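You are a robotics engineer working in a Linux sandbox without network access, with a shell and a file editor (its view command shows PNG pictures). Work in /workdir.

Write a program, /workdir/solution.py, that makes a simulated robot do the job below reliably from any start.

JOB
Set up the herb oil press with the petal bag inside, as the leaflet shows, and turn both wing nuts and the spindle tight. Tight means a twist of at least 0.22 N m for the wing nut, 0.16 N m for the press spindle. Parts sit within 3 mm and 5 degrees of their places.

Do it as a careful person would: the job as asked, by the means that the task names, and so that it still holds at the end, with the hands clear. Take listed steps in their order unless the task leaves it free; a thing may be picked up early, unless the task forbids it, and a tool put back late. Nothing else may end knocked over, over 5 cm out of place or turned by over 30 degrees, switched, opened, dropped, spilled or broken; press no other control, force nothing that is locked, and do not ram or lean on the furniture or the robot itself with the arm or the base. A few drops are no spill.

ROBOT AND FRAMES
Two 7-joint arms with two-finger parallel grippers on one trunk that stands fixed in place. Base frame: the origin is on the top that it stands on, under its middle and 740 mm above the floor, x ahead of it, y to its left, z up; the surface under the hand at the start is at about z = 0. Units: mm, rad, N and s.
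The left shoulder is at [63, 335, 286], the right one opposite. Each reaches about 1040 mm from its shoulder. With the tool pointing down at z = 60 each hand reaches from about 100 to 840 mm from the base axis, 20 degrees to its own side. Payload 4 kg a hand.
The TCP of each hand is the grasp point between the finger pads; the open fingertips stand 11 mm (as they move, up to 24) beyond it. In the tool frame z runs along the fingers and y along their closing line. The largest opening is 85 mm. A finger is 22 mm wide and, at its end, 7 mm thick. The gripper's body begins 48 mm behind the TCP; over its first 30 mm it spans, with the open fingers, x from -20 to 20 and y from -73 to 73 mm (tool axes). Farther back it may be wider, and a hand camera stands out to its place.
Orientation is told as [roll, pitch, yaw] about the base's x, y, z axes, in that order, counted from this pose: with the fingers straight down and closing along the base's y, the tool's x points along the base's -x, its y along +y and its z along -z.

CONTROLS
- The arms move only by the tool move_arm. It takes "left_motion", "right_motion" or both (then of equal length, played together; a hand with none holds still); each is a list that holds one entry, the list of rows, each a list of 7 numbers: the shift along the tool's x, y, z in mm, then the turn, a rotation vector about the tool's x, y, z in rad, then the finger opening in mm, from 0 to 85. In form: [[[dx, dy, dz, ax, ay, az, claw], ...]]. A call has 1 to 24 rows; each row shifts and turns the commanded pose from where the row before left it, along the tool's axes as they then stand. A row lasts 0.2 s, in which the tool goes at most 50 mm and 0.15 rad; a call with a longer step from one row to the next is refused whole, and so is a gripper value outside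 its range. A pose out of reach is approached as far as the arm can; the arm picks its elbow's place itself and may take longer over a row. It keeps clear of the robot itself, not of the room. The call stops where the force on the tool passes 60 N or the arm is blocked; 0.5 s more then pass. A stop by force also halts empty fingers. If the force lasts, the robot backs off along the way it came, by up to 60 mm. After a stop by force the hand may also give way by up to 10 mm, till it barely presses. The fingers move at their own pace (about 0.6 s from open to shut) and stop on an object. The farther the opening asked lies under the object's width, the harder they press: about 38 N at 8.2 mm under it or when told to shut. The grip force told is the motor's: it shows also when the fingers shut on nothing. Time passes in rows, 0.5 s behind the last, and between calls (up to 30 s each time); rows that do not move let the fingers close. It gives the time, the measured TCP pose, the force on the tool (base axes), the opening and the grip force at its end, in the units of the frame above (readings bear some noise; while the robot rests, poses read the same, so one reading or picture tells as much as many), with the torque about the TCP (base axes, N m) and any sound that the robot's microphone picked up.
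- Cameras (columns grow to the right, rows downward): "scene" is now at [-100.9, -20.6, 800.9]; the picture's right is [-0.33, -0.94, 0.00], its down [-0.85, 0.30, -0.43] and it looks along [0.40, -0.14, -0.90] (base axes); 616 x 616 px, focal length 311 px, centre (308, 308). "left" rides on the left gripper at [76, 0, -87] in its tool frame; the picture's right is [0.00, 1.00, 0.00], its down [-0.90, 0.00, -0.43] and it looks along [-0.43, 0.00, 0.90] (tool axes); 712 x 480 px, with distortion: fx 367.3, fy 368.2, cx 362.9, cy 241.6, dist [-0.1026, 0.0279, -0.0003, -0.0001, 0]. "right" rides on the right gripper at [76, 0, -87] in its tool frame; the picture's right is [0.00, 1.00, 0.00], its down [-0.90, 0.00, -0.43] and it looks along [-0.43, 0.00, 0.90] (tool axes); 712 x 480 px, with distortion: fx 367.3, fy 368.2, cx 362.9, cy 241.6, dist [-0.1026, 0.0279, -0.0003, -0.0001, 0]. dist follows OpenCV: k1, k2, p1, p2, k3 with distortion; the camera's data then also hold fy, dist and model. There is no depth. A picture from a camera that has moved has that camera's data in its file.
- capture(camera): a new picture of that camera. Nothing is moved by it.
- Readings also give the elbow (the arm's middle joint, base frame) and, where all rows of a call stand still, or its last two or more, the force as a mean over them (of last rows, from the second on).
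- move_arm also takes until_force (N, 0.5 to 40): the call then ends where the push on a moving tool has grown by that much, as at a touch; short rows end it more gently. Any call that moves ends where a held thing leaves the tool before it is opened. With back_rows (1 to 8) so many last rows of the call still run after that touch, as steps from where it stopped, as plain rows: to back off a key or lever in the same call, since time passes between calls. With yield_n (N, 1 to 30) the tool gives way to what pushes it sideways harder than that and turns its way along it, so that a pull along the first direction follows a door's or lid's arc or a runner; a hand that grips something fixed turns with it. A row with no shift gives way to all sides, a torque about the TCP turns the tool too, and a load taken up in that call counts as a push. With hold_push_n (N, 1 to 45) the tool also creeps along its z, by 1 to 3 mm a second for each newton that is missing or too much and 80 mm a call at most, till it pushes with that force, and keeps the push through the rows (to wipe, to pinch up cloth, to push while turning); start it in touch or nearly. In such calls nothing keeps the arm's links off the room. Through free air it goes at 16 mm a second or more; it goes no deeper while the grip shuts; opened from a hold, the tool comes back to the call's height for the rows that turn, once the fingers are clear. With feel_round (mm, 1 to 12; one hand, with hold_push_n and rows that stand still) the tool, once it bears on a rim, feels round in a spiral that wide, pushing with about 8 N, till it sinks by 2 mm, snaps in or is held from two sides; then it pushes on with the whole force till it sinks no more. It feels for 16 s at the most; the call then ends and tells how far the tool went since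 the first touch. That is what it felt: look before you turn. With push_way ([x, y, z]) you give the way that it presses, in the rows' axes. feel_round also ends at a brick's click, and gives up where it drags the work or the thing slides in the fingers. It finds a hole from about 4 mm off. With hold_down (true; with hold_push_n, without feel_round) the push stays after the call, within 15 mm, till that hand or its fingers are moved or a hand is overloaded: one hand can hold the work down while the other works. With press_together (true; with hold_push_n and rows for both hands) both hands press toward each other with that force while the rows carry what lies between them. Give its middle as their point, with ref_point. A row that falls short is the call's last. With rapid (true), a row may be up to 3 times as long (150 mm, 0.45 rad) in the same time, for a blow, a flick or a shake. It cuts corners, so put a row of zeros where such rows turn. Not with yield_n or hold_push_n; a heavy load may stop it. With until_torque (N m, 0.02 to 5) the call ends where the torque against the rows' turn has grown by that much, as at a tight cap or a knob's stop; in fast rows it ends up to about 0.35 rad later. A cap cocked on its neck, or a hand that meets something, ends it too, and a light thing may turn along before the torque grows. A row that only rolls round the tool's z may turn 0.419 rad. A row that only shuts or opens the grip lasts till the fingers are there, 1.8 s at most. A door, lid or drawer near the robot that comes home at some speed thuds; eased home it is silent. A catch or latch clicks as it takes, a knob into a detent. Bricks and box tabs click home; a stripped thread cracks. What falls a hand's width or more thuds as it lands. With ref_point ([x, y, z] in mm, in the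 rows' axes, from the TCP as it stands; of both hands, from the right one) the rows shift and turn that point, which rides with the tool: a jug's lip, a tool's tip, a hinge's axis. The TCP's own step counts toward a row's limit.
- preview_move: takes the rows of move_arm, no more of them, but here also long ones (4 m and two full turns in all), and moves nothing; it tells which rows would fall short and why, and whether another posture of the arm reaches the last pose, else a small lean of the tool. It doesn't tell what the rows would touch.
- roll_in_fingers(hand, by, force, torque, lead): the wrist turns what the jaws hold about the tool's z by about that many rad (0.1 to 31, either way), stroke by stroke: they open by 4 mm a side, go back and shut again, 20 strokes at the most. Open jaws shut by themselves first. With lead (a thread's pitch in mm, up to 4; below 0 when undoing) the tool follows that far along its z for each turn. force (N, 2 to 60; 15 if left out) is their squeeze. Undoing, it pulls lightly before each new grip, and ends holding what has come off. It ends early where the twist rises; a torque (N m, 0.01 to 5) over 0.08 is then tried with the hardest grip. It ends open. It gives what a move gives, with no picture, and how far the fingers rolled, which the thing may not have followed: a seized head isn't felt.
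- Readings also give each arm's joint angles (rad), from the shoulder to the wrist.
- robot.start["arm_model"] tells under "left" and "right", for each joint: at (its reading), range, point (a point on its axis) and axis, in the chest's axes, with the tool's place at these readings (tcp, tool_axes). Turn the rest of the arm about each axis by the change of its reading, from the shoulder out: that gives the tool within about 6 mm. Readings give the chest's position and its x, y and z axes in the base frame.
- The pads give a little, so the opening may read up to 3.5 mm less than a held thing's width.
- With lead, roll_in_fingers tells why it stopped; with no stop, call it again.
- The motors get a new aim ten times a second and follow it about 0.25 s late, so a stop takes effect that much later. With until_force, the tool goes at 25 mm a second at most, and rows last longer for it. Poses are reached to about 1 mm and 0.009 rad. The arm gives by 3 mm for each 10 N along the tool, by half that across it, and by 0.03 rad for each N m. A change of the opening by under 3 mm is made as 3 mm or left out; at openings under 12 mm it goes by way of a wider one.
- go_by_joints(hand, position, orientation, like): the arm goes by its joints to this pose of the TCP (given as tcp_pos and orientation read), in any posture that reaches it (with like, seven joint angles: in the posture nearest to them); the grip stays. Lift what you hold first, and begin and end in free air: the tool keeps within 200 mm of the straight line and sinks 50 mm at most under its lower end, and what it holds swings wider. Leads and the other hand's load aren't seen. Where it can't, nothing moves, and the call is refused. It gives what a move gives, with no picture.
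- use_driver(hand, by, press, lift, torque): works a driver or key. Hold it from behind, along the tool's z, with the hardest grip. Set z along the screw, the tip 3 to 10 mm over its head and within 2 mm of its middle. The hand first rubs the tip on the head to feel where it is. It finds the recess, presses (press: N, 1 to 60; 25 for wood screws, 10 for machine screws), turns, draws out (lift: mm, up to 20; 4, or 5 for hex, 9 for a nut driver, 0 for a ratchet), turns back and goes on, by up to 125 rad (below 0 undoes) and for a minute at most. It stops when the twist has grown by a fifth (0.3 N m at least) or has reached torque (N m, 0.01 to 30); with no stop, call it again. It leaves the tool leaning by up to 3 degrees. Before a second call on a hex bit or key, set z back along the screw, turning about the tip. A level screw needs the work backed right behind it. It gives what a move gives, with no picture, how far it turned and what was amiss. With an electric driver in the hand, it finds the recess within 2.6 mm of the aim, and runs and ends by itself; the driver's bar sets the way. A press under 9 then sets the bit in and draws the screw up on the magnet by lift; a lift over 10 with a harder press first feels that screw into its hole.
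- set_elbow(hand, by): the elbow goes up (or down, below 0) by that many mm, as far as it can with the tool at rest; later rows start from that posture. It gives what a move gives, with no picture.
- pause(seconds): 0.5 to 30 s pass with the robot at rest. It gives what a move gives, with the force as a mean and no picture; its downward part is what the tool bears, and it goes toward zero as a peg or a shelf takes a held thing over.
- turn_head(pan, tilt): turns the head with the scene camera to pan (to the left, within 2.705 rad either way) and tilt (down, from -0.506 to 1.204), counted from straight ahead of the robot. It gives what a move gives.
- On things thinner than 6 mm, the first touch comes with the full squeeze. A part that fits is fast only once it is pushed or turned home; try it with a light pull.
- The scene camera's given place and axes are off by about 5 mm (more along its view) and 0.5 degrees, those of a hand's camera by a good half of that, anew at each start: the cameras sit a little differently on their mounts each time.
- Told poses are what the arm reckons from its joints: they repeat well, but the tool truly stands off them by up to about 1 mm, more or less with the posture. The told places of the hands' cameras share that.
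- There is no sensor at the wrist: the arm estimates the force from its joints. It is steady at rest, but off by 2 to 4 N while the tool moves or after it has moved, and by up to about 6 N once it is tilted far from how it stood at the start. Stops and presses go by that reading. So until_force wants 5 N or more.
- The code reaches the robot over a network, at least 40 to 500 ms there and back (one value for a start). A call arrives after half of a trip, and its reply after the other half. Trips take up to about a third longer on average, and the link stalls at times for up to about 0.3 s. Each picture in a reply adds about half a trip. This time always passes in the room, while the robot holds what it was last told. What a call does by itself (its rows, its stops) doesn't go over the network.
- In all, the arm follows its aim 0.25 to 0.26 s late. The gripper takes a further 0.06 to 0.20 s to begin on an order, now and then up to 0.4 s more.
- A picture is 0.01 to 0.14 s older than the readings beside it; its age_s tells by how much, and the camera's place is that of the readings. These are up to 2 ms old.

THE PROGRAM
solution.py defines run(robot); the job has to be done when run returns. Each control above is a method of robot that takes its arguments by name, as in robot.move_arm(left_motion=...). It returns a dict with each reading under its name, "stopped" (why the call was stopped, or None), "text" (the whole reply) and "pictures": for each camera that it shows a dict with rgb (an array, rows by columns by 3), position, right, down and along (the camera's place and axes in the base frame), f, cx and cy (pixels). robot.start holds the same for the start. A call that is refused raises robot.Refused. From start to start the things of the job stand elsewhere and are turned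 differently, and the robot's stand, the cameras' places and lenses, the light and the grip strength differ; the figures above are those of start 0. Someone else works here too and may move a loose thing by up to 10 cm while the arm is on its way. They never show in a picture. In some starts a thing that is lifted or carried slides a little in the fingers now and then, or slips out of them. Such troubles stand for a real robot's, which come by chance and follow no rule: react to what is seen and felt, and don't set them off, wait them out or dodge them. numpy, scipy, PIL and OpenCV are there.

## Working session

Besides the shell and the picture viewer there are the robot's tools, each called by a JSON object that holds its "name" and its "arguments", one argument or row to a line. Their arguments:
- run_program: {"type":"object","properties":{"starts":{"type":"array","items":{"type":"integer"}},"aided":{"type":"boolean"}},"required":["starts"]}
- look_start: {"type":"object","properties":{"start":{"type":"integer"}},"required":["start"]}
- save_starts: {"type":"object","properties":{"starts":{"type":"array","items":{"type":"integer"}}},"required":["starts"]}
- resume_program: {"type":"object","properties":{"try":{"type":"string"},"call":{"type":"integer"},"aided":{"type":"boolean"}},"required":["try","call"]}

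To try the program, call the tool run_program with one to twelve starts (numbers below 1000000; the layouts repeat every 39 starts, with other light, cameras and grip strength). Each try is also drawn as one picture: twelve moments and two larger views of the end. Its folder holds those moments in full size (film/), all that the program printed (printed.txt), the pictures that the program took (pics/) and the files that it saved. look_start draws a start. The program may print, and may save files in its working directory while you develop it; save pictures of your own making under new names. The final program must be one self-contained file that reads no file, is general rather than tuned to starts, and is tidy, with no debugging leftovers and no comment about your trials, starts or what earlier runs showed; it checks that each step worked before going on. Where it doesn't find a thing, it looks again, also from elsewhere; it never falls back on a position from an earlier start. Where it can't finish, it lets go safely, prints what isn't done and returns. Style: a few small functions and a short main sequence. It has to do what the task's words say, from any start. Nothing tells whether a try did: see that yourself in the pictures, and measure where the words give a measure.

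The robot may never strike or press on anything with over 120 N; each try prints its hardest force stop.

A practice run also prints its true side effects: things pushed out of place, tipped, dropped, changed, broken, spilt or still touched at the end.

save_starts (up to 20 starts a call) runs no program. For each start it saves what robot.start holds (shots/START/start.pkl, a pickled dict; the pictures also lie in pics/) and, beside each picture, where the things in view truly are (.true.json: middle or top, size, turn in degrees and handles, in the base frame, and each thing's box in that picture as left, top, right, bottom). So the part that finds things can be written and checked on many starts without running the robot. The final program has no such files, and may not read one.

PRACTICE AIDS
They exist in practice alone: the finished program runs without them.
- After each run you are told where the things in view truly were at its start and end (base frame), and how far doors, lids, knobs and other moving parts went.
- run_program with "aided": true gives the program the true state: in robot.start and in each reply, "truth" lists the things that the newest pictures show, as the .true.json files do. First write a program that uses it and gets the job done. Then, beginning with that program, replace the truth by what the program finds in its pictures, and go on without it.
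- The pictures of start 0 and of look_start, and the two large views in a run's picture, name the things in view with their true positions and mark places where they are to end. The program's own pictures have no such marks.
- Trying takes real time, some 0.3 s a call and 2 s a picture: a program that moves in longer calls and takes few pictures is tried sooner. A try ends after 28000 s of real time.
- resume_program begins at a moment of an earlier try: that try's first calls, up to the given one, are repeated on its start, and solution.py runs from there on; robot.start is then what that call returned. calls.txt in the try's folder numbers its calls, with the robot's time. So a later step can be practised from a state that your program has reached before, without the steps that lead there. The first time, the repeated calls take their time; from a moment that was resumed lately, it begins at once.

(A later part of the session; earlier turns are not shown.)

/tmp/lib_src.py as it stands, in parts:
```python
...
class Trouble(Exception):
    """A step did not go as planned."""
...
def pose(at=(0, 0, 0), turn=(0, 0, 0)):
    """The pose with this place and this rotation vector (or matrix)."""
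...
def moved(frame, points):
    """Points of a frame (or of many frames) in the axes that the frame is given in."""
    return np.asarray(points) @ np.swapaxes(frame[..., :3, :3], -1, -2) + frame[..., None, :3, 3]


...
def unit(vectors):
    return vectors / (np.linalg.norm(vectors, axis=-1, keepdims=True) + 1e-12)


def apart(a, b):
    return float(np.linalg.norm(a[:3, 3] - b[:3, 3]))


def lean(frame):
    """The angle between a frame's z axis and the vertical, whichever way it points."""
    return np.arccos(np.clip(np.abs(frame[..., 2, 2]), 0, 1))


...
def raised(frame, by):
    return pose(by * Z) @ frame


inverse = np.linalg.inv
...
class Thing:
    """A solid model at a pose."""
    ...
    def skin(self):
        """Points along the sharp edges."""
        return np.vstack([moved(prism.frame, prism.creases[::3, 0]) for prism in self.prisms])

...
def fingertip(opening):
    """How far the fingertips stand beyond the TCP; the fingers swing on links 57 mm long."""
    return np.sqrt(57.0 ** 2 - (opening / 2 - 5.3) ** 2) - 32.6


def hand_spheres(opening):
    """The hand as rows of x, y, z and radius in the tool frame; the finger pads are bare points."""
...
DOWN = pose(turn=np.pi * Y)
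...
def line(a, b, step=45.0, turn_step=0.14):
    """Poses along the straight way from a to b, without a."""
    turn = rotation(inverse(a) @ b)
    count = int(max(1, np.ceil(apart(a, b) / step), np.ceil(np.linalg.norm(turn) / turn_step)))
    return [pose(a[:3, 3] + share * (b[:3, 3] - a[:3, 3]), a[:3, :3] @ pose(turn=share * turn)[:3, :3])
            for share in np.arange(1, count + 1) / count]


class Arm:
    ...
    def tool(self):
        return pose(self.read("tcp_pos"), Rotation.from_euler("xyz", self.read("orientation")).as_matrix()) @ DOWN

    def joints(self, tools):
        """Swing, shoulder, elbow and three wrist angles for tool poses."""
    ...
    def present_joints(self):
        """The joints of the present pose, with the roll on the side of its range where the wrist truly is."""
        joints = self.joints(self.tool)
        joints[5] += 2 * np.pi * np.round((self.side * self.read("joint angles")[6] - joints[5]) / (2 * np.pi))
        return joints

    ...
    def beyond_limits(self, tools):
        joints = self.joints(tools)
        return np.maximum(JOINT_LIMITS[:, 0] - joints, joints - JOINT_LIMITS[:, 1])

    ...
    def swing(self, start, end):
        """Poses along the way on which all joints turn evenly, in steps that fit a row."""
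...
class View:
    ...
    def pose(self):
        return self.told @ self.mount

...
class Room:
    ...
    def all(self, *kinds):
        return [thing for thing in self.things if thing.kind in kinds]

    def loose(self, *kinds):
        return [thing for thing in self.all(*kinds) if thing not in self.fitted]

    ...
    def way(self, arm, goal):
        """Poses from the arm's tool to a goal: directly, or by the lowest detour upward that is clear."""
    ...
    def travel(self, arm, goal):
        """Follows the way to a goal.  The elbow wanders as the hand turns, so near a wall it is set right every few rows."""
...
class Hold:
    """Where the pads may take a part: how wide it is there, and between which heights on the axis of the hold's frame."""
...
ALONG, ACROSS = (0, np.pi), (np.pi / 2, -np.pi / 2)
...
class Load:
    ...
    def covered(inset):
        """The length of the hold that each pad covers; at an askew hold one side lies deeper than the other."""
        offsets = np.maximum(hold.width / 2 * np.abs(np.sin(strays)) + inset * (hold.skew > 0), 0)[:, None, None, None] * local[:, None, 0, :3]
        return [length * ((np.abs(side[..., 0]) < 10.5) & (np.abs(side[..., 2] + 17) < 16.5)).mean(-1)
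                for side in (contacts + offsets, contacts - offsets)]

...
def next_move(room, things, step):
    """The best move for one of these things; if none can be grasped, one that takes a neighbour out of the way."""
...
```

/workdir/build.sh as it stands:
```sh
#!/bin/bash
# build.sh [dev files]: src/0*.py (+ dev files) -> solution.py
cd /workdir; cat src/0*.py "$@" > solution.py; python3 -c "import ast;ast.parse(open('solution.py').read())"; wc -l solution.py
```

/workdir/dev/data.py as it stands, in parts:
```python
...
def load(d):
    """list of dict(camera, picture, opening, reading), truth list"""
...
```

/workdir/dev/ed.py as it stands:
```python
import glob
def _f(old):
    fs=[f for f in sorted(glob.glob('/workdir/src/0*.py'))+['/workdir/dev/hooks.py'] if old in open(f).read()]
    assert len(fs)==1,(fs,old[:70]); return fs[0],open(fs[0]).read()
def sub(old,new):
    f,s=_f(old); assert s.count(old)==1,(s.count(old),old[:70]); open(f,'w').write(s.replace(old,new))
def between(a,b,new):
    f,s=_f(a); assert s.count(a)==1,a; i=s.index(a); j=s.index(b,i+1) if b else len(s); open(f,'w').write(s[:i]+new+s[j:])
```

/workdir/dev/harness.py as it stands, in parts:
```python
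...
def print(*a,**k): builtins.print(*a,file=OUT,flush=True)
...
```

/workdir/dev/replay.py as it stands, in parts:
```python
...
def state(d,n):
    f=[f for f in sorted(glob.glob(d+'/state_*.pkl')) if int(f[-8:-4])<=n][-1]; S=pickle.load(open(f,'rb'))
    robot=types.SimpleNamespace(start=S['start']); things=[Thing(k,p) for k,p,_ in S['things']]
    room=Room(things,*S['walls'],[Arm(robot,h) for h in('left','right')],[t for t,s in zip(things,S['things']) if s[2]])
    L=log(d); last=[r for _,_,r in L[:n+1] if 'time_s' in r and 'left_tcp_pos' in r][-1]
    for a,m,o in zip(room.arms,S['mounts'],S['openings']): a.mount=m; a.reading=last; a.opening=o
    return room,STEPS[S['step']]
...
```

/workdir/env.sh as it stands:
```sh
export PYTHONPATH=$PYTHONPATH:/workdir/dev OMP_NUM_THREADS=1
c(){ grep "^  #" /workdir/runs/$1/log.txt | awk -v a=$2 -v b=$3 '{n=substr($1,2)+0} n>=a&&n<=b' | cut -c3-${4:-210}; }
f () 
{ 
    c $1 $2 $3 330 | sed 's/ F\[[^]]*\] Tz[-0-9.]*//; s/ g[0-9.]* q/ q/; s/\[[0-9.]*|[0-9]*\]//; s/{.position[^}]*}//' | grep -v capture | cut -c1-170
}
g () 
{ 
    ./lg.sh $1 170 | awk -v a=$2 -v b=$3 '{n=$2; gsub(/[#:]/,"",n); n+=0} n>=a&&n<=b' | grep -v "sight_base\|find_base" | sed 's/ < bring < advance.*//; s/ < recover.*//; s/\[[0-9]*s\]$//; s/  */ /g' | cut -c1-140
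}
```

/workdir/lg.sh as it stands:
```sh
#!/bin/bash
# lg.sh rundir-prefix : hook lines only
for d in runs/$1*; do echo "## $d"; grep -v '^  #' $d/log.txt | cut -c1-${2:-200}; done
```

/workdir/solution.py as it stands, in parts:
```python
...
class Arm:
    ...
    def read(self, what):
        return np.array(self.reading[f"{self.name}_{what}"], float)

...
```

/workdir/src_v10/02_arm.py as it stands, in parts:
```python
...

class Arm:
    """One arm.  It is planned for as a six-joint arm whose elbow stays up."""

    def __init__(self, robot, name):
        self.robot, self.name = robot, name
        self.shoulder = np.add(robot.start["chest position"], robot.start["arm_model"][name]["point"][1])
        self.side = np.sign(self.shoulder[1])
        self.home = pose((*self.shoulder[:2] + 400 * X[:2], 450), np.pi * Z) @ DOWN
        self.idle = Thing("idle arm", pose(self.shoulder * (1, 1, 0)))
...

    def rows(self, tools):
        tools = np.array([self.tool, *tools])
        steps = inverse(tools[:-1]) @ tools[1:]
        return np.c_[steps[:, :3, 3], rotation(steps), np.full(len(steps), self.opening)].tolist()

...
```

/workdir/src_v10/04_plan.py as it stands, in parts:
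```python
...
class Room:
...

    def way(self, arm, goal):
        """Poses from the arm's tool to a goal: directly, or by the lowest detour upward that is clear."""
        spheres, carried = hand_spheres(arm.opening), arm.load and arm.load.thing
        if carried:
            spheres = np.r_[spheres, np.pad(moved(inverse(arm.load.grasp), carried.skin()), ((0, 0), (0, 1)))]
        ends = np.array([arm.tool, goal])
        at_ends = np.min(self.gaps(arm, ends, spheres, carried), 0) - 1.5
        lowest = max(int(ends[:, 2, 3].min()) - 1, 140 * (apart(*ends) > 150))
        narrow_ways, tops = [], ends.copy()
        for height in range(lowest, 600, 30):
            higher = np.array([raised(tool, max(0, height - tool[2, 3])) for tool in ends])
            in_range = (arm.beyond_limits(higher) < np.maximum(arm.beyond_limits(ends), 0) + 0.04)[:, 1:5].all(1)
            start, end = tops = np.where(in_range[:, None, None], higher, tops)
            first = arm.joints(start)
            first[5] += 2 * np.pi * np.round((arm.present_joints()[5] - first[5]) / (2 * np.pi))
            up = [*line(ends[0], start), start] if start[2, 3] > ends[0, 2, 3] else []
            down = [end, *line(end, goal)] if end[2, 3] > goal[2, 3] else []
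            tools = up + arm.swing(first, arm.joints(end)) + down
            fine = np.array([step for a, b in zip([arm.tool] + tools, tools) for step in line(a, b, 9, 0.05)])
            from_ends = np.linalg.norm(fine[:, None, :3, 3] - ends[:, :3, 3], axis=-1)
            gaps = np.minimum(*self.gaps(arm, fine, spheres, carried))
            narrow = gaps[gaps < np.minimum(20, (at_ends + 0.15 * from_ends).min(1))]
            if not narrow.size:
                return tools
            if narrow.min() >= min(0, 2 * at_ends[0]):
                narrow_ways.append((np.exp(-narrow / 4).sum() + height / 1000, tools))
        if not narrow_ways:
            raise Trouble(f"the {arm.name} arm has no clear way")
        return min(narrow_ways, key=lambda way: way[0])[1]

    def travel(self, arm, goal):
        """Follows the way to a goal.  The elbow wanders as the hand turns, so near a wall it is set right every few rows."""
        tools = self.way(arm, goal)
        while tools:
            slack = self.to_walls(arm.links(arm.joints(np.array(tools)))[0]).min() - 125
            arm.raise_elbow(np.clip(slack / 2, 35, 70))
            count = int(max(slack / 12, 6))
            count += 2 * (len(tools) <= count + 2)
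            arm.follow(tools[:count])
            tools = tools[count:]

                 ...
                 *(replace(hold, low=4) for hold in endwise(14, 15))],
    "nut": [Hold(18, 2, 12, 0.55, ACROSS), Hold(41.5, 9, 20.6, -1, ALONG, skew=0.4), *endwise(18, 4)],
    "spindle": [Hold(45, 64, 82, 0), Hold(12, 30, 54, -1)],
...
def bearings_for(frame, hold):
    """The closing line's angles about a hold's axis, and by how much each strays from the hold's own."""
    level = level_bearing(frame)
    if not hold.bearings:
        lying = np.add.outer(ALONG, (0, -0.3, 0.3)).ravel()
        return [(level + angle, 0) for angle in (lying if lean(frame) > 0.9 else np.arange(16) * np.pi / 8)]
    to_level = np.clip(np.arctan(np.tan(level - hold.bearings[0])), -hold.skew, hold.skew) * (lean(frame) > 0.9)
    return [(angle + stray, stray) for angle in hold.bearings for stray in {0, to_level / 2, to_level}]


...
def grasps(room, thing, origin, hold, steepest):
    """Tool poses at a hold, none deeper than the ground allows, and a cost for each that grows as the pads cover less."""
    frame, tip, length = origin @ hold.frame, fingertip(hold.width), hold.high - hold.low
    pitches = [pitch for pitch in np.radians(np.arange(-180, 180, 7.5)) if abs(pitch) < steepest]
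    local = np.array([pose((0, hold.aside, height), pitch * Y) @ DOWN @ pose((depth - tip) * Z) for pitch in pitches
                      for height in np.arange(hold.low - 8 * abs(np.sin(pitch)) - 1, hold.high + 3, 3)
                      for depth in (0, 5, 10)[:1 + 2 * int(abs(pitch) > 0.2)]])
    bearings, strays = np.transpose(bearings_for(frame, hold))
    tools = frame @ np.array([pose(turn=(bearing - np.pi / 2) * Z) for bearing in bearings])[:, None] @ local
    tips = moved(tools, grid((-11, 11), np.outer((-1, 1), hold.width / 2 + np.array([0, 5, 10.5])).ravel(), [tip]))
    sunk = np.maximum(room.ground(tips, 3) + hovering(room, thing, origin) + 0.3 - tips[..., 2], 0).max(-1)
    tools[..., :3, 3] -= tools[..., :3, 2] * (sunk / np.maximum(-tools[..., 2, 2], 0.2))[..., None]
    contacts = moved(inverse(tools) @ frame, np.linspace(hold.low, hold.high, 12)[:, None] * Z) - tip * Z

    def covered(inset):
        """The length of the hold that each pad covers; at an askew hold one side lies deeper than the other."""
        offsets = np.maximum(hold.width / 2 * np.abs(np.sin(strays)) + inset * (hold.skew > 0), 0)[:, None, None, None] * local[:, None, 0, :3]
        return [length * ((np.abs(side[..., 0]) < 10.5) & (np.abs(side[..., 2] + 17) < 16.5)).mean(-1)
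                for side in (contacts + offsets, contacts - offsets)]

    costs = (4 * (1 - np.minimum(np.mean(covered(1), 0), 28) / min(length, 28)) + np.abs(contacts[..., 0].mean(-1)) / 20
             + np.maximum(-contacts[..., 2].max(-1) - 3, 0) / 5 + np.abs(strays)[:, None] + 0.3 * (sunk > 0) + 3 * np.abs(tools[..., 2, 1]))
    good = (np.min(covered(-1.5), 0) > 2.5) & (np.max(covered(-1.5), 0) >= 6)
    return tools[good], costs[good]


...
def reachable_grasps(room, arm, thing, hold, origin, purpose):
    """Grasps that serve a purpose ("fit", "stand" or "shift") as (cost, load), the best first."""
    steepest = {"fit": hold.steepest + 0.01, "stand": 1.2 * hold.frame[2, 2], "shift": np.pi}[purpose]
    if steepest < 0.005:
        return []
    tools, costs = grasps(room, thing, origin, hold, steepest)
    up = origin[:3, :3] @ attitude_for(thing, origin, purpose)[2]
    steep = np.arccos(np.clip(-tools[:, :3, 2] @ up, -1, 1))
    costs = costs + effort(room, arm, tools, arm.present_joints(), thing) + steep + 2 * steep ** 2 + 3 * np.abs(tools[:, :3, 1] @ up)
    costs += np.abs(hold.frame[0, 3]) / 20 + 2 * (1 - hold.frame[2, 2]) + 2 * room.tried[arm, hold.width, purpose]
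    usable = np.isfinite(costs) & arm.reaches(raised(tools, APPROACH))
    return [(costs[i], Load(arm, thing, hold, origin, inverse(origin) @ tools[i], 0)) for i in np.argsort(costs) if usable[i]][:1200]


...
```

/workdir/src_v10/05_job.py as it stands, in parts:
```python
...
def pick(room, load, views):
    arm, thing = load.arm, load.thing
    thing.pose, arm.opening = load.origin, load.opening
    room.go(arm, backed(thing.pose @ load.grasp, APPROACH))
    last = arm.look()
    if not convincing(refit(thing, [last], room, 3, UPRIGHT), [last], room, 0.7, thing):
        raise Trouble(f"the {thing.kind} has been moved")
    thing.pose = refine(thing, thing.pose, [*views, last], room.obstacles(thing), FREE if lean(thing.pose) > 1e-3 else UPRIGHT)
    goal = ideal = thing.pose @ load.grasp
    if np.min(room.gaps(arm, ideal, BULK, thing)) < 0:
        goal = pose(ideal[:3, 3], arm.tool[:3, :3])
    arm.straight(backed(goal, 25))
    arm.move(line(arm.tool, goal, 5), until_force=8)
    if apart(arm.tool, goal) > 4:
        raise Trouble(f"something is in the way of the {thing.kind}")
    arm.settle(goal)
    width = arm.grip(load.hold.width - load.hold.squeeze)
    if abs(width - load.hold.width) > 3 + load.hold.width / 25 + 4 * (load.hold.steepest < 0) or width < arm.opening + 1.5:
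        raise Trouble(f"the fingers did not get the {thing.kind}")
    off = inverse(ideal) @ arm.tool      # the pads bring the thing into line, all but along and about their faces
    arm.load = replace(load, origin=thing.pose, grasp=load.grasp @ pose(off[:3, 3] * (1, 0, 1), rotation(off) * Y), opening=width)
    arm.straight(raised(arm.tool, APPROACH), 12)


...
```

```bash
cd /workdir; . ./env.sh; cat > /tmp/ed1.py <<'E'
from ed import *
between('''    def way(self, arm, goal):''','''    def travel(self, arm, goal):''','''    def way(self, arm, goal):
        """Poses from the arm's tool to a goal: directly, or by the first detour upward that is clear."""
        spheres, carried = hand_spheres(arm.opening), arm.load and arm.load.thing
        if carried:
            spheres = np.r_[spheres, np.pad(moved(inverse(arm.load.grasp), carried.skin()), ((0, 0), (0, 1)))]
        ends, narrow_ways = np.array([arm.tool, goal]), []
        at_ends = np.min(self.gaps(arm, ends, spheres, carried), 0) - 1.5
        for start, end in arm.detours(ends):
            first = arm.joints(start)
            first[5] += 2 * np.pi * np.round((arm.present_joints()[5] - first[5]) / (2 * np.pi))
            up = [] if np.allclose(start, ends[0]) else [*line(ends[0], start), start]
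            down = [] if np.allclose(end, goal) else [end, *line(end, goal)]
            tools = up + arm.swing(first, arm.joints(end)) + down
            fine = np.array([step for a, b in zip([arm.tool] + tools, tools) for step in line(a, b, 9, 0.05)])
            from_ends = np.linalg.norm(fine[:, None, :3, 3] - ends[:, :3, 3], axis=-1)
            gaps = np.minimum(*self.gaps(arm, fine, spheres, carried))
            narrow = gaps[gaps < np.minimum(20, (at_ends + 0.15 * from_ends).min(1))]
            if not narrow.size:
                return tools
            if narrow.min() >= min(0, 2 * at_ends[0]):
                narrow_ways.append((np.exp(-narrow / 4).sum() + len(tools) / 50, tools))
        if not narrow_ways:
            raise Trouble(f"the {arm.name} arm has no clear way")
        return min(narrow_ways, key=lambda way: way[0])[1]

''')
sub('''    def rows(self, tools):''','''    def detours(self, ends):
        """Pairs of poses ever higher above a way's two ends: first turned as the ends are, then pointing straight down."""
        lowest = max(int(ends[:, 2, 3].min()) - 1, 140 * (apart(*ends) > 150))
        for turned in (ends, [pointing_down(tool) for tool in ends]):
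            tops = ends
            for height in range(lowest, 600, 30):
                higher = np.array([raised(tool, max(0, height - tool[2, 3])) for tool in turned])
                in_range = (self.beyond_limits(higher) < np.maximum(self.beyond_limits(ends), 0) + 0.04)[:, 1:5].all(1)
                in_range &= np.abs(self.joints(higher) - self.joints(ends))[:, 5] < np.pi
                tops = np.where(in_range[:, None, None], higher, tops)
                yield tops

    def rows(self, tools):''')
sub('''class Arm:''','''def pointing_down(tool):
    return pose(tool[:3, 3], pose(turn=lean(tool) * unit(np.cross(Z, tool[:3, 2])))[:3, :3] @ tool[:3, :3])


class Arm:''')
sub("for stray in {0, to_level / 2, to_level}]","for stray in {to_level / 3, to_level}]")
sub("hold.width / 2 + np.array([0, 5, 10.5])","hold.width / 2 + np.array([0, 7])")
sub('''             + np.maximum(-contacts[..., 2].max(-1) - 3, 0) / 5 + np.abs(strays)[:, None] + 0.3 * (sunk > 0) + 3 * np.abs(tools[..., 2, 1]))
''','''             + np.maximum(-contacts[..., 2].max(-1) - 3, 0) / 5 + 0.3 * (sunk > 0) + 3 * np.abs(tools[..., 2, 1]))
    if hold.skew:      # wing tips creep out of pads that meet them askew, or only just
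        costs += 14 * np.maximum(np.abs(strays)[:, None] - 0.1, 0) + 10 * (np.min(covered(0), 0) < 3)
''')
sub("Hold(41.5, 9, 20.6, -1, ALONG, skew=0.4)","Hold(41.5, 11.5, 19.5, -1, ALONG, skew=0.4)")
sub('''    costs += np.abs(hold.frame[0, 3]) / 20 + 2 * (1 - hold.frame[2, 2]) + 2 * room.tried[arm, hold.width, purpose]
''','''    costs += np.abs(hold.frame[0, 3]) / 20 + 2 * (1 - hold.frame[2, 2]) + 2 * room.tried[arm, hold.width, purpose]
    costs += 8 * hold.skew * (purpose == "shift")
''')
sub('''        goal = pose(ideal[:3, 3], arm.tool[:3, :3])
''','''        goal = pose(ideal[:3, 3], arm.tool[:3, :3])
    if load.hold.skew:      # a lying nut's lower wing is only caught by a fingertip that slides on the ground
        goal = raised(goal, -1)
''')
E
python3 /tmp/ed1.py; cat > /tmp/e5.py <<'E'
from replay import *
import time
d='/workdir/runs/036_start68'
room,step=state(d,565); L=log(d)
for a in room.arms: a.reading=L[565][2]; a.opening=85
arm=room.arms[0]
for goal in (arm.home, pose((238,-148,260),2*Z)@DOWN):
    t0=time.time(); W=room.way(arm,goal); print(len(W),round(time.time()-t0,1),[(w[:3,3].round().astype(int).tolist(),round(np.degrees(lean(w)))) for w in W[:12:2]], np.degrees(lean(pointing_down(arm.tool))))
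# planning for lying nuts
nut=Thing('nut',pose())
for r in pickle.load(open('/tmp/wing.pkl','rb'))[::4]:
    d,c=r['file']; room,step=state(d,c); t=min(room.loose('nut'),key=lambda t:np.linalg.norm(t.middle-r['t']['centre'])); t.pose=r['fit']
    try: m=next_move(room,[t],step)
    except Trouble as e: print(r['name'],e); continue
    T=m.load.origin@m.load.grasp; F=m.load.origin; low=-np.sign(F[2,0]); lo=moved(inverse(T)@F,[(low*20.6,0,9.2),(low*20.6,0,20.6)])-(0,0,fingertip(41.5))
    print(r['out'],r['name'],m.purpose,round(m.cost),m.load.hold.width,m.load.opening,f"p{np.degrees(np.arcsin(abs(T[2,0]))):.0f} roll{np.degrees(np.arcsin(abs(T[2,1]))):.0f} x{lo[:,0].round()} d{-lo[:,2].round()}")
E
python3 /tmp/e5.py
```

```text
22 0.4 [([351, 4, 118], 43), ([351, 4, 136], 29), ([351, 4, 153], 14), ([351, 4, 170], 0), ([373, 19, 188], 0), ([413, 56, 227], 0)] 0.0
23 0.0 [([348, -3, 114], 48), ([342, -18, 124], 44), ([335, -33, 134], 39), ([327, -48, 145], 35), ([318, -62, 156], 31), ([309, -76, 169], 26)] 0.0
ok 030_46#227 stand 28 41.5 57.5 p30 roll0 x[-0. 10.] d[-3.  3.]
MISS 030_50#488 shift 31 18 34 p6 roll0 x[-16. -16.] d[-6. -6.]
ok 030_59#346 stand 26 41.5 57.5 p38 roll0 x[ 2. 12.] d[-3.  4.]
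ok 030_59#514 stand 22 41.5 57.5 p46 roll0 x[ 5. 13.] d[-3.  5.]
MISS 030_72#216 shift 35 41.5 57.5 p0 roll0 x[ 8. -3.] d[3. 3.]
ok 32_104#374 stand 26 41.5 57.5 p37 roll0 x[ 3. 12.] d[-2.  4.]
ok 32_111#274 stand 24 41.5 57.5 p46 roll0 x[ 5. 13.] d[-2.  6.]
ok 032_40#527 stand 26 41.5 57.5 p47 roll0 x[ 5. 13.] d[-3.  5.]
MISS 032_44#232 stand 26 41.5 57.5 p39 roll0 x[ 3. 12.] d[-3.  4.]
ok 032_45#399 shift 38 18 26 p26 roll0 x[20. 20.] d[4. 4.]
ok 032_98#356 stand 26 41.5 57.5 p38 roll0 x[ 2. 11.] d[-3.  4.]
ok 033_49#501 stand 21 41.5 57.5 p45 roll0 x[ 3. 11.] d[-4.  4.]
ok 033_53#241 stand 27 41.5 57.5 p32 roll0 x[ 2. 12.] d[-2.  4.]
MISS 033_57#419 shift 32 18 34 p22 roll1 x[20. 20.] d[4. 4.]
TILT 034_48#70 shift 34 41.5 57.5 p7 roll10 x[ 1. 12.] d[1. 2.]
ok 036_64#521 stand 22 41.5 57.5 p46 roll0 x[ 5. 13.] d[-3.  5.]
ok 036_70#306 stand 24 41.5 57.5 p31 roll10 x[-10.   0.] d[-0.  5.]
ok 036_75#328 stand 33 41.5 57.5 p31 roll0 x[ 2. 12.] d[-1.  4.]
ok 036_77#322 shift 31 18 34 p2 roll1 x[-20. -20.] d[-1. -1.]
ok 036_77#518 stand 24 41.5 57.5 p40 roll0 x[ 3. 12.] d[-3.  4.]
```

```bash
cd /workdir; . ./env.sh; cat > /tmp/ed1.py <<'E'
from ed import *
sub("10 * (np.min(covered(0), 0) < 3)","10 * (np.min(covered(-1), 0) < 3.5)")
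E
python3 /tmp/ed1.py; python3 /tmp/e5.py | tail -20
```

```text
ok 030_46#227 stand 28 41.5 57.5 p30 roll0 x[-0. 10.] d[-3.  3.]
MISS 030_50#488 shift 31 18 34 p6 roll0 x[-16. -16.] d[-6. -6.]
ok 030_59#346 stand 25 41.5 57.5 p45 roll10 x[ 4. 12.] d[-4.  4.]
ok 030_59#514 stand 22 41.5 57.5 p46 roll0 x[ 5. 13.] d[-3.  5.]
MISS 030_72#216 stand 32 41.5 57.5 p22 roll10 x[ 1. 11.] d[-3.  2.]
ok 32_104#374 stand 25 41.5 57.5 p37 roll10 x[ 3. 12.] d[-4.  3.]
ok 32_111#274 stand 24 41.5 57.5 p46 roll0 x[ 5. 13.] d[-3.  5.]
ok 032_40#527 stand 26 41.5 57.5 p47 roll0 x[ 5. 13.] d[-3.  5.]
MISS 032_44#232 stand 26 41.5 57.5 p32 roll0 x[-0. 10.] d[-4.  2.]
ok 032_45#399 shift 35 41.5 57.5 p0 roll12 x[ 5. -6.] d[0. 0.]
ok 032_98#356 stand 24 41.5 57.5 p45 roll10 x[ 4. 12.] d[-4.  4.]
ok 033_49#501 stand 21 41.5 57.5 p44 roll10 x[ 4. 12.] d[-4.  4.]
ok 033_53#241 stand 27 41.5 57.5 p32 roll0 x[-0. 10.] d[-4.  2.]
MISS 033_57#419 shift 32 18 34 p22 roll1 x[20. 20.] d[4. 4.]
TILT 034_48#70 stand 28 41.5 57.5 p29 roll10 x[ 3. 13.] d[-2.  3.]
ok 036_64#521 stand 22 41.5 57.5 p45 roll10 x[ 4. 12.] d[-4.  4.]
ok 036_70#306 stand 24 41.5 57.5 p31 roll10 x[-10.   0.] d[-0.  5.]
ok 036_75#328 stand 28 41.5 57.5 p30 roll10 x[ 3. 13.] d[-2.  3.]
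ok 036_77#322 shift 31 18 34 p2 roll1 x[-20. -20.] d[-1. -1.]
ok 036_77#518 stand 24 41.5 57.5 p40 roll0 x[ 3. 12.] d[-3.  4.]
```

```bash
cd /workdir && . ./env.sh && cp -r src src_v11 && ./build.sh dev/hooks.py && wc -l solution.py && python -c "import ast;ast.parse(open('solution.py').read())" && ls runs | tail -5
```

```text
1850 solution.py
1850 solution.py
036_start75
036_start76
036_start77
036_start87
036_start90
```

{"name": "run_program", "arguments": {
  "starts": [107,116,126,103,96,129,101,113,120,133],
  "aided": true
}}

```text
start 107: the program ran to its end; ended at 1195 s after 537 calls; force stops 0; side effects: none; picture: runs/037_start107/film.png
truly, at the start (base frame, mm): press base middle [238.0, -148.0, 70.0], turned -90.0 degrees; drip dish middle [180.0, 98.0, 22.0], turned -98.0 degrees; perforated cylinder middle [380.0, 166.0, 41.0], turned 81.0 degrees; petal bag middle [306.0, 44.0, 27.0], turned 100.0 degrees; wooden piston middle [306.0, 212.0, 32.0], turned 4.0 degrees; crossbar middle [273.0, -508.0, 24.0], turned 0.0 degrees; spacer sleeve middle [198.0, -353.0, 34.0], turned -90.0 degrees; spacer sleeve middle [391.0, -315.0, 34.0], turned -147.0 degrees; wing nut middle [327.0, -449.0, 18.0], turned -102.0 degrees; wing nut middle [388.0, -457.0, 18.0], turned -104.0 degrees; press spindle middle [320.0, -364.0, 25.0], turned 30.0 degrees; press leaflet middle [528.0, -148.0, 133.0], turned -90.0 degrees; dish board middle [245.0, 129.0, 5.0], turned -98.0 degrees; screw board middle [273.0, -428.0, 19.0], turned -90.0 degrees
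truly, at the end (base frame, mm): press base middle [238.0, -148.0, 70.0], turned -90.0 degrees; drip dish middle [239.0, -148.0, 25.0], turned -37.0 degrees; perforated cylinder middle [238.0, -148.0, 48.0], turned 37.0 degrees; wooden piston middle [238.0, -148.0, 81.0], turned -37.0 degrees; crossbar middle [239.0, -148.0, 117.0], turned 90.0 degrees; spacer sleeve middle [239.0, -78.0, 85.0], turned -101.0 degrees; spacer sleeve middle [237.0, -218.0, 85.0], turned -121.0 degrees; wing nut middle [238.0, -78.0, 136.0], turned 162.0 degrees; wing nut middle [238.0, -218.0, 136.0], turned 144.0 degrees; press spindle middle [239.0, -148.0, 147.0], turned 7.0 degrees; desk fan plug middle [636.0, 560.0, 290.0], turned -90.0 degrees; desk fan cord middle [371.0, 603.0, 171.0]; press leaflet middle [528.0, -148.0, 133.0], turned -90.0 degrees
The press is set up; both wing nuts and the spindle are tight.

start 116: the program ran to its end; ended at 1267 s after 582 calls; force stops 0; side effects: none; picture: runs/037_start116/film.png
truly, at the start (base frame, mm): press base middle [238.0, -48.0, 70.0], turned -90.0 degrees; drip dish middle [213.0, 192.0, 22.0], turned -90.0 degrees; perforated cylinder middle [223.0, 292.0, 41.0], turned -90.0 degrees; petal bag middle [350.0, 383.0, 23.0], turned -56.0 degrees; wooden piston middle [359.0, 149.0, 32.0], turned 67.0 degrees; crossbar middle [274.0, -409.0, 24.0], turned -2.0 degrees; spacer sleeve middle [304.0, -214.0, 34.0], turned -26.0 degrees; spacer sleeve middle [400.0, -226.0, 34.0], turned -54.0 degrees; wing nut middle [192.0, -326.0, 21.0], turned -2.0 degrees; wing nut middle [347.0, -218.0, 18.0], turned 94.0 degrees; press spindle middle [439.0, -331.0, 20.0], turned 36.0 degrees; press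 leaflet middle [528.0, -48.0, 133.0], turned -90.0 degrees; screw board middle [277.0, -329.0, 19.0], turned -92.0 degrees; dish board middle [273.0, 232.0, 5.0], turned -90.0 degrees
truly, at the end (base frame, mm): press base middle [238.0, -48.0, 70.0], turned -90.0 degrees; drip dish middle [238.0, -49.0, 25.0], turned -19.0 degrees; perforated cylinder middle [237.0, -49.0, 48.0], turned -135.0 degrees; wooden piston middle [237.0, -48.0, 81.0], turned 34.0 degrees; crossbar middle [238.0, -49.0, 117.0], turned 90.0 degrees; spacer sleeve middle [238.0, 22.0, 85.0], turned 9.0 degrees; spacer sleeve middle [238.0, -119.0, 85.0], turned -22.0 degrees; wing nut middle [238.0, -118.0, 136.0], turned -94.0 degrees; wing nut middle [238.0, 22.0, 136.0], turned 12.0 degrees; press spindle middle [238.0, -49.0, 147.0], turned 44.0 degrees; desk fan plug middle [636.0, 660.0, 290.0], turned -90.0 degrees
The press is set up; both wing nuts and the spindle are tight.

start 126: the program ran to its end; ended at 1171 s after 484 calls; force stops 0; side effects: none; picture: runs/037_start126/film.png
truly, at the start (base frame, mm): press base middle [238.0, 52.0, 70.0], turned -90.0 degrees; drip dish middle [216.0, 303.0, 22.0], turned -89.0 degrees; perforated cylinder middle [354.0, 366.0, 41.0], turned 85.0 degrees; petal bag middle [305.0, 449.0, 27.0], turned -72.0 degrees; wooden piston middle [416.0, 458.0, 30.0], turned 48.0 degrees; crossbar middle [276.0, -310.0, 24.0], turned 4.0 degrees; spacer sleeve middle [398.0, -277.0, 34.0], turned -135.0 degrees; spacer sleeve middle [315.0, -380.0, 9.0], turned 14.0 degrees; wing nut middle [186.0, -235.0, 21.0], turned 4.0 degrees; wing nut middle [298.0, -262.0, 18.0], turned -158.0 degrees; press spindle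 middle [349.0, -148.0, 25.0], turned -170.0 degrees; press leaflet middle [528.0, 52.0, 133.0], turned -90.0 degrees; dish board middle [275.0, 344.0, 5.0], turned -89.0 degrees; screw board middle [271.0, -230.0, 19.0], turned -86.0 degrees
truly, at the end (base frame, mm): press base middle [238.0, 52.0, 70.0], turned -90.0 degrees; drip dish middle [238.0, 53.0, 25.0], turned -58.0 degrees; perforated cylinder middle [238.0, 52.0, 48.0], turned 28.0 degrees; wooden piston middle [238.0, 52.0, 81.0], turned -15.0 degrees; crossbar middle [238.0, 52.0, 117.0], turned 90.0 degrees; spacer sleeve middle [238.0, -18.0, 85.0], turned -91.0 degrees; spacer sleeve middle [238.0, 122.0, 85.0], turned -123.0 degrees; wing nut middle [238.0, -18.0, 136.0], turned -47.0 degrees; wing nut middle [238.0, 122.0, 136.0], turned 30.0 degrees; press spindle middle [238.0, 52.0, 147.0], turned 157.0 degrees
The press is set up; both wing nuts and the spindle are tight.

start 103: the program ran to its end; ended at 1042 s after 484 calls; force stops 0; side effects: none; picture: runs/037_start103/film.png
truly, at the start (base frame, mm): press base middle [238.0, -148.0, 70.0], turned -90.0 degrees; drip dish middle [178.0, 93.0, 22.0], turned -98.0 degrees; perforated cylinder middle [202.0, 190.0, 41.0], turned -98.0 degrees; petal bag middle [322.0, 24.0, 27.0], turned 76.0 degrees; wooden piston middle [311.0, 140.0, 32.0], turned -149.0 degrees; crossbar middle [331.0, -508.0, 23.0], turned 161.0 degrees; spacer sleeve middle [402.0, -282.0, 9.0], turned -175.0 degrees; spacer sleeve middle [397.0, -436.0, 34.0], turned -138.0 degrees; wing nut middle [322.0, -323.0, 18.0], turned -96.0 degrees; press spindle middle [358.0, -388.0, 51.0], turned -180.0 degrees; press leaflet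 middle [528.0, -148.0, 133.0], turned -90.0 degrees; screw board middle [273.0, -428.0, 19.0], turned -90.0 degrees; dish board middle [243.0, 124.0, 5.0], turned -98.0 degrees
truly, at the end (base frame, mm): press base middle [238.0, -148.0, 70.0], turned -90.0 degrees; drip dish middle [239.0, -148.0, 25.0], turned -36.0 degrees; perforated cylinder middle [238.0, -149.0, 48.0], turned -35.0 degrees; wooden piston middle [239.0, -149.0, 81.0], turned -161.0 degrees; crossbar middle [239.0, -148.0, 117.0], turned -90.0 degrees; spacer sleeve middle [239.0, -78.0, 85.0], turned 108.0 degrees; spacer sleeve middle [238.0, -218.0, 85.0], turned -81.0 degrees; wing nut middle [238.0, -218.0, 136.0], turned -106.0 degrees; wing nut middle [238.0, -78.0, 136.0], turned 158.0 degrees; press spindle middle [239.0, -148.0, 147.0], turned -116.0 degrees; desk fan plug middle [636.0, 560.0, 290.0], turned -90.0 degrees; desk fan cord middle [371.0, 603.0, 171.0]; press leaflet middle [528.0, -148.0, 133.0], turned -90.0 degrees
The press is set up; both wing nuts and the spindle are tight.

start 96: the program ran to its end; ended at 1384 s after 688 calls; force stops 0; side effects: none; picture: runs/037_start96/film.png
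truly, at the start (base frame, mm): press base middle [238.0, -148.0, 70.0], turned -90.0 degrees; drip dish middle [200.0, 92.0, 22.0], turned -81.0 degrees; perforated cylinder middle [403.0, 155.0, 38.0], turned -118.0 degrees; petal bag middle [299.0, 247.0, 27.0], turned 68.0 degrees; wooden piston middle [380.0, 41.0, 32.0], turned -178.0 degrees; crossbar middle [307.0, -509.0, 23.0], turned 78.0 degrees; spacer sleeve middle [368.0, -430.0, 34.0], turned -63.0 degrees; spacer sleeve middle [377.0, -533.0, 34.0], turned 95.0 degrees; wing nut middle [417.0, -472.0, 9.0], turned -13.0 degrees; press spindle middle [355.0, -352.0, 25.0], turned 64.0 degrees; press leaflet middle [535.0, -163.0, 133.0], turned -90.0 degrees; screw board middle [269.0, -429.0, 19.0], turned -86.0 degrees; dish board middle [253.0, 141.0, 5.0], turned -81.0 degrees
truly, at the end (base frame, mm): press base middle [238.0, -148.0, 70.0], turned -90.0 degrees; drip dish middle [238.0, -148.0, 25.0], turned -35.0 degrees; perforated cylinder middle [239.0, -149.0, 48.0], turned -174.0 degrees; wooden piston middle [239.0, -150.0, 81.0], turned -176.0 degrees; crossbar middle [237.0, -149.0, 117.0], turned -90.0 degrees; spacer sleeve middle [238.0, -218.0, 85.0], turned -19.0 degrees; spacer sleeve middle [238.0, -78.0, 85.0], turned -178.0 degrees; wing nut middle [238.0, -218.0, 136.0], turned -95.0 degrees; wing nut middle [238.0, -78.0, 136.0], turned 81.0 degrees; press spindle middle [237.0, -149.0, 147.0], turned -121.0 degrees; desk fan plug middle [636.0, 560.0, 290.0], turned -90.0 degrees; desk fan cord middle [371.0, 603.0, 171.0]; press leaflet middle [535.0, -163.0, 133.0], turned -90.0 degrees
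The press is set up; both wing nuts and the spindle are tight.

start 129: the program ran to its end; ended at 1416 s after 605 calls; force stops 0; side effects: none; picture: runs/037_start129/film.png
truly, at the start (base frame, mm): press base middle [238.0, -48.0, 70.0], turned -90.0 degrees; drip dish middle [210.0, 194.0, 22.0], turned -90.0 degrees; perforated cylinder middle [221.0, 294.0, 41.0], turned -90.0 degrees; petal bag middle [376.0, 166.0, 27.0], turned 5.0 degrees; wooden piston middle [321.0, 317.0, 32.0], turned 83.0 degrees; crossbar middle [333.0, -378.0, 23.0], turned -170.0 degrees; spacer sleeve middle [394.0, -201.0, 34.0], turned -32.0 degrees; spacer sleeve middle [279.0, -223.0, 34.0], turned -92.0 degrees; wing nut middle [191.0, -295.0, 21.0], turned -2.0 degrees; wing nut middle [419.0, -291.0, 13.0], turned -39.0 degrees; press spindle middle [319.0, -253.0, 25.0], turned -94.0 degrees; press leaflet middle [528.0, -48.0, 133.0], turned -90.0 degrees; dish board middle [271.0, 234.0, 5.0], turned -90.0 degrees; screw board middle [276.0, -298.0, 19.0], turned -92.0 degrees
truly, at the end (base frame, mm): press base middle [238.0, -48.0, 70.0], turned -90.0 degrees; drip dish middle [238.0, -49.0, 25.0], turned -167.0 degrees; perforated cylinder middle [239.0, -48.0, 48.0], turned -136.0 degrees; wooden piston middle [239.0, -48.0, 81.0], turned 23.0 degrees; crossbar middle [238.0, -49.0, 117.0], turned -90.0 degrees; spacer sleeve middle [239.0, -118.0, 85.0], turned -20.0 degrees; spacer sleeve middle [239.0, 22.0, 85.0], turned -52.0 degrees; wing nut middle [238.0, -118.0, 136.0], turned -75.0 degrees; wing nut middle [238.0, 22.0, 136.0], turned -72.0 degrees; press spindle middle [238.0, -49.0, 147.0], turned -108.0 degrees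; desk fan plug middle [636.0, 660.0, 290.0], turned -90.0 degrees
The press is set up; both wing nuts and the spindle are tight.

start 101: the program ran to its end; ended at 1988 s after 951 calls; force stops 0; side effects: none; picture: runs/037_start101/film.png
truly, at the start (base frame, mm): press base middle [238.0, -48.0, 70.0], turned -90.0 degrees; drip dish middle [198.0, 194.0, 22.0], turned -91.0 degrees; perforated cylinder middle [209.0, 294.0, 41.0], turned -91.0 degrees; petal bag middle [368.0, 79.0, 23.0], turned 52.0 degrees; wooden piston middle [338.0, 281.0, 32.0], turned -174.0 degrees; crossbar middle [378.0, -435.0, 16.0], turned -156.0 degrees; spacer sleeve middle [388.0, -183.0, 9.0], turned 179.0 degrees; spacer sleeve middle [311.0, -182.0, 9.0], turned 0.0 degrees; wing nut middle [300.0, -330.0, 18.0], turned -89.0 degrees; wing nut middle [320.0, -248.0, 18.0], turned 78.0 degrees; press spindle middle [349.0, -351.0, 25.0], turned 179.0 degrees; press leaflet middle [528.0, -48.0, 133.0], turned -90.0 degrees; screw board middle [273.0, -328.0, 19.0], turned -90.0 degrees; dish board middle [258.0, 233.0, 5.0], turned -91.0 degrees
truly, at the end (base frame, mm): press base middle [238.0, -48.0, 70.0], turned -90.0 degrees; drip dish middle [237.0, -48.0, 25.0], turned -4.0 degrees; perforated cylinder middle [237.0, -47.0, 48.0], turned -43.0 degrees; wooden piston middle [236.0, -46.0, 81.0], turned 125.0 degrees; crossbar middle [239.0, -48.0, 117.0], turned -90.0 degrees; spacer sleeve middle [237.0, -117.0, 85.0], turned -33.0 degrees; spacer sleeve middle [238.0, 22.0, 85.0], turned -106.0 degrees; wing nut middle [238.0, 22.0, 136.0], turned 118.0 degrees; wing nut middle [238.0, -118.0, 136.0], turned 76.0 degrees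; press spindle middle [239.0, -48.0, 147.0], turned -8.0 degrees; desk fan plug middle [636.0, 660.0, 290.0], turned -90.0 degrees
The press is set up; both wing nuts and the spindle are tight.

start 113: the program ran to its end; ended at 978 s after 524 calls; force stops 0; side effects: none; picture: runs/037_start113/film.png
truly, at the start (base frame, mm): press base middle [238.0, -98.0, 70.0], turned -90.0 degrees; drip dish middle [212.0, 147.0, 22.0], turned -89.0 degrees; perforated cylinder middle [220.0, 247.0, 41.0], turned -89.0 degrees; petal bag middle [381.0, 134.0, 27.0], turned -176.0 degrees; wooden piston middle [419.0, 226.0, 29.0], turned -116.0 degrees; crossbar middle [273.0, -458.0, 24.0], turned 0.0 degrees; spacer sleeve middle [287.0, -416.0, 34.0], turned 109.0 degrees; spacer sleeve middle [351.0, -265.0, 34.0], turned 160.0 degrees; wing nut middle [188.0, -378.0, 21.0], turned 0.0 degrees; wing nut middle [273.0, -378.0, 21.0], turned 0.0 degrees; press spindle middle [358.0, -338.0, 51.0], turned 180.0 degrees; press leaflet middle [525.0, -98.0, 133.0], turned -91.0 degrees; screw board middle [273.0, -378.0, 19.0], turned -90.0 degrees; dish board middle [271.0, 188.0, 5.0], turned -89.0 degrees
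truly, at the end (base frame, mm): press base middle [238.0, -98.0, 70.0], turned -90.0 degrees; drip dish middle [239.0, -99.0, 25.0], turned -24.0 degrees; perforated cylinder middle [239.0, -99.0, 48.0], turned -30.0 degrees; wooden piston middle [239.0, -100.0, 81.0], turned -179.0 degrees; crossbar middle [238.0, -98.0, 117.0], turned 90.0 degrees; spacer sleeve middle [238.0, -168.0, 85.0], turned -178.0 degrees; spacer sleeve middle [238.0, -29.0, 85.0], turned -159.0 degrees; wing nut middle [238.0, -28.0, 136.0], turned 40.0 degrees; wing nut middle [238.0, -168.0, 136.0], turned 17.0 degrees; press spindle middle [238.0, -98.0, 147.0], turned -10.0 degrees; desk fan plug middle [636.0, 610.0, 290.0], turned -90.0 degrees; desk fan cord middle [371.0, 653.0, 171.0]; press leaflet middle [525.0, -98.0, 133.0], turned -91.0 degrees
The press is set up; both wing nuts and the spindle are tight.

start 120: the program ran to its end; ended at 1123 s after 490 calls; force stops 0; side effects: none; picture: runs/037_start120/film.png
truly, at the start (base frame, mm): press base middle [238.0, -48.0, 70.0], turned -90.0 degrees; drip dish middle [205.0, 197.0, 22.0], turned -92.0 degrees; perforated cylinder middle [218.0, 297.0, 41.0], turned -92.0 degrees; petal bag middle [332.0, 213.0, 27.0], turned -65.0 degrees; wooden piston middle [343.0, 338.0, 32.0], turned 107.0 degrees; crossbar middle [273.0, -408.0, 24.0], turned 0.0 degrees; spacer sleeve middle [310.0, -263.0, 34.0], turned 118.0 degrees; spacer sleeve middle [339.0, -336.0, 34.0], turned -107.0 degrees; wing nut middle [188.0, -328.0, 21.0], turned 0.0 degrees; wing nut middle [338.0, -454.0, 11.0], turned 173.0 degrees; press spindle middle [420.0, -327.0, 21.0], turned -52.0 degrees; press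 leaflet middle [533.0, -27.0, 133.0], turned -90.0 degrees; screw board middle [273.0, -328.0, 19.0], turned -90.0 degrees; dish board middle [266.0, 235.0, 5.0], turned -92.0 degrees
truly, at the end (base frame, mm): press base middle [238.0, -48.0, 70.0], turned -90.0 degrees; drip dish middle [239.0, -48.0, 25.0], turned -166.0 degrees; perforated cylinder middle [239.0, -48.0, 48.0], turned -45.0 degrees; wooden piston middle [238.0, -48.0, 81.0], turned 46.0 degrees; crossbar middle [238.0, -48.0, 117.0], turned 90.0 degrees; spacer sleeve middle [238.0, 22.0, 85.0], turned 158.0 degrees; spacer sleeve middle [238.0, -118.0, 85.0], turned -53.0 degrees; wing nut middle [238.0, -118.0, 136.0], turned -80.0 degrees; wing nut middle [238.0, 22.0, 136.0], turned -11.0 degrees; press spindle middle [238.0, -48.0, 147.0], turned -29.0 degrees; desk fan plug middle [636.0, 660.0, 290.0], turned -90.0 degrees
The press is set up; both wing nuts and the spindle are tight.

start 133: the program ran to its end; ended at 915 s after 419 calls; force stops 0; side effects: none; picture: runs/037_start133/film.png
truly, at the start (base frame, mm): press base middle [238.0, -148.0, 70.0], turned -90.0 degrees; drip dish middle [185.0, 88.0, 22.0], turned -81.0 degrees; perforated cylinder middle [180.0, 188.0, 41.0], turned -81.0 degrees; petal bag middle [388.0, 144.0, 23.0], turned 60.0 degrees; wooden piston middle [310.0, 254.0, 32.0], turned -170.0 degrees; crossbar middle [351.0, -539.0, 16.0], turned 84.0 degrees; spacer sleeve middle [323.0, -339.0, 34.0], turned 100.0 degrees; spacer sleeve middle [289.0, -398.0, 34.0], turned -172.0 degrees; wing nut middle [250.0, -467.0, 18.0], turned 63.0 degrees; press spindle middle [358.0, -388.0, 51.0], turned 180.0 degrees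; press leaflet middle [530.0, -109.0, 133.0], turned -90.0 degrees; screw board middle [273.0, -428.0, 19.0], turned -90.0 degrees; dish board middle [238.0, 137.0, 5.0], turned -81.0 degrees
truly, at the end (base frame, mm): press base middle [238.0, -148.0, 70.0], turned -90.0 degrees; drip dish middle [239.0, -149.0, 25.0], turned -67.0 degrees; perforated cylinder middle [238.0, -148.0, 48.0], turned -96.0 degrees; wooden piston middle [239.0, -148.0, 81.0], turned 134.0 degrees; crossbar middle [239.0, -148.0, 117.0], turned 90.0 degrees; spacer sleeve middle [239.0, -78.0, 85.0], turned 146.0 degrees; spacer sleeve middle [238.0, -219.0, 85.0], turned -132.0 degrees; wing nut middle [238.0, -218.0, 136.0], turned -93.0 degrees; wing nut middle [239.0, -78.0, 136.0], turned -151.0 degrees; press spindle middle [239.0, -148.0, 147.0], turned -120.0 degrees; desk fan plug middle [636.0, 560.0, 290.0], turned -90.0 degrees; desk fan cord middle [371.0, 603.0, 171.0]; press leaflet middle [530.0, -109.0, 133.0], turned -90.0 degrees
The press is set up; both wing nuts and the spindle are tight.
```

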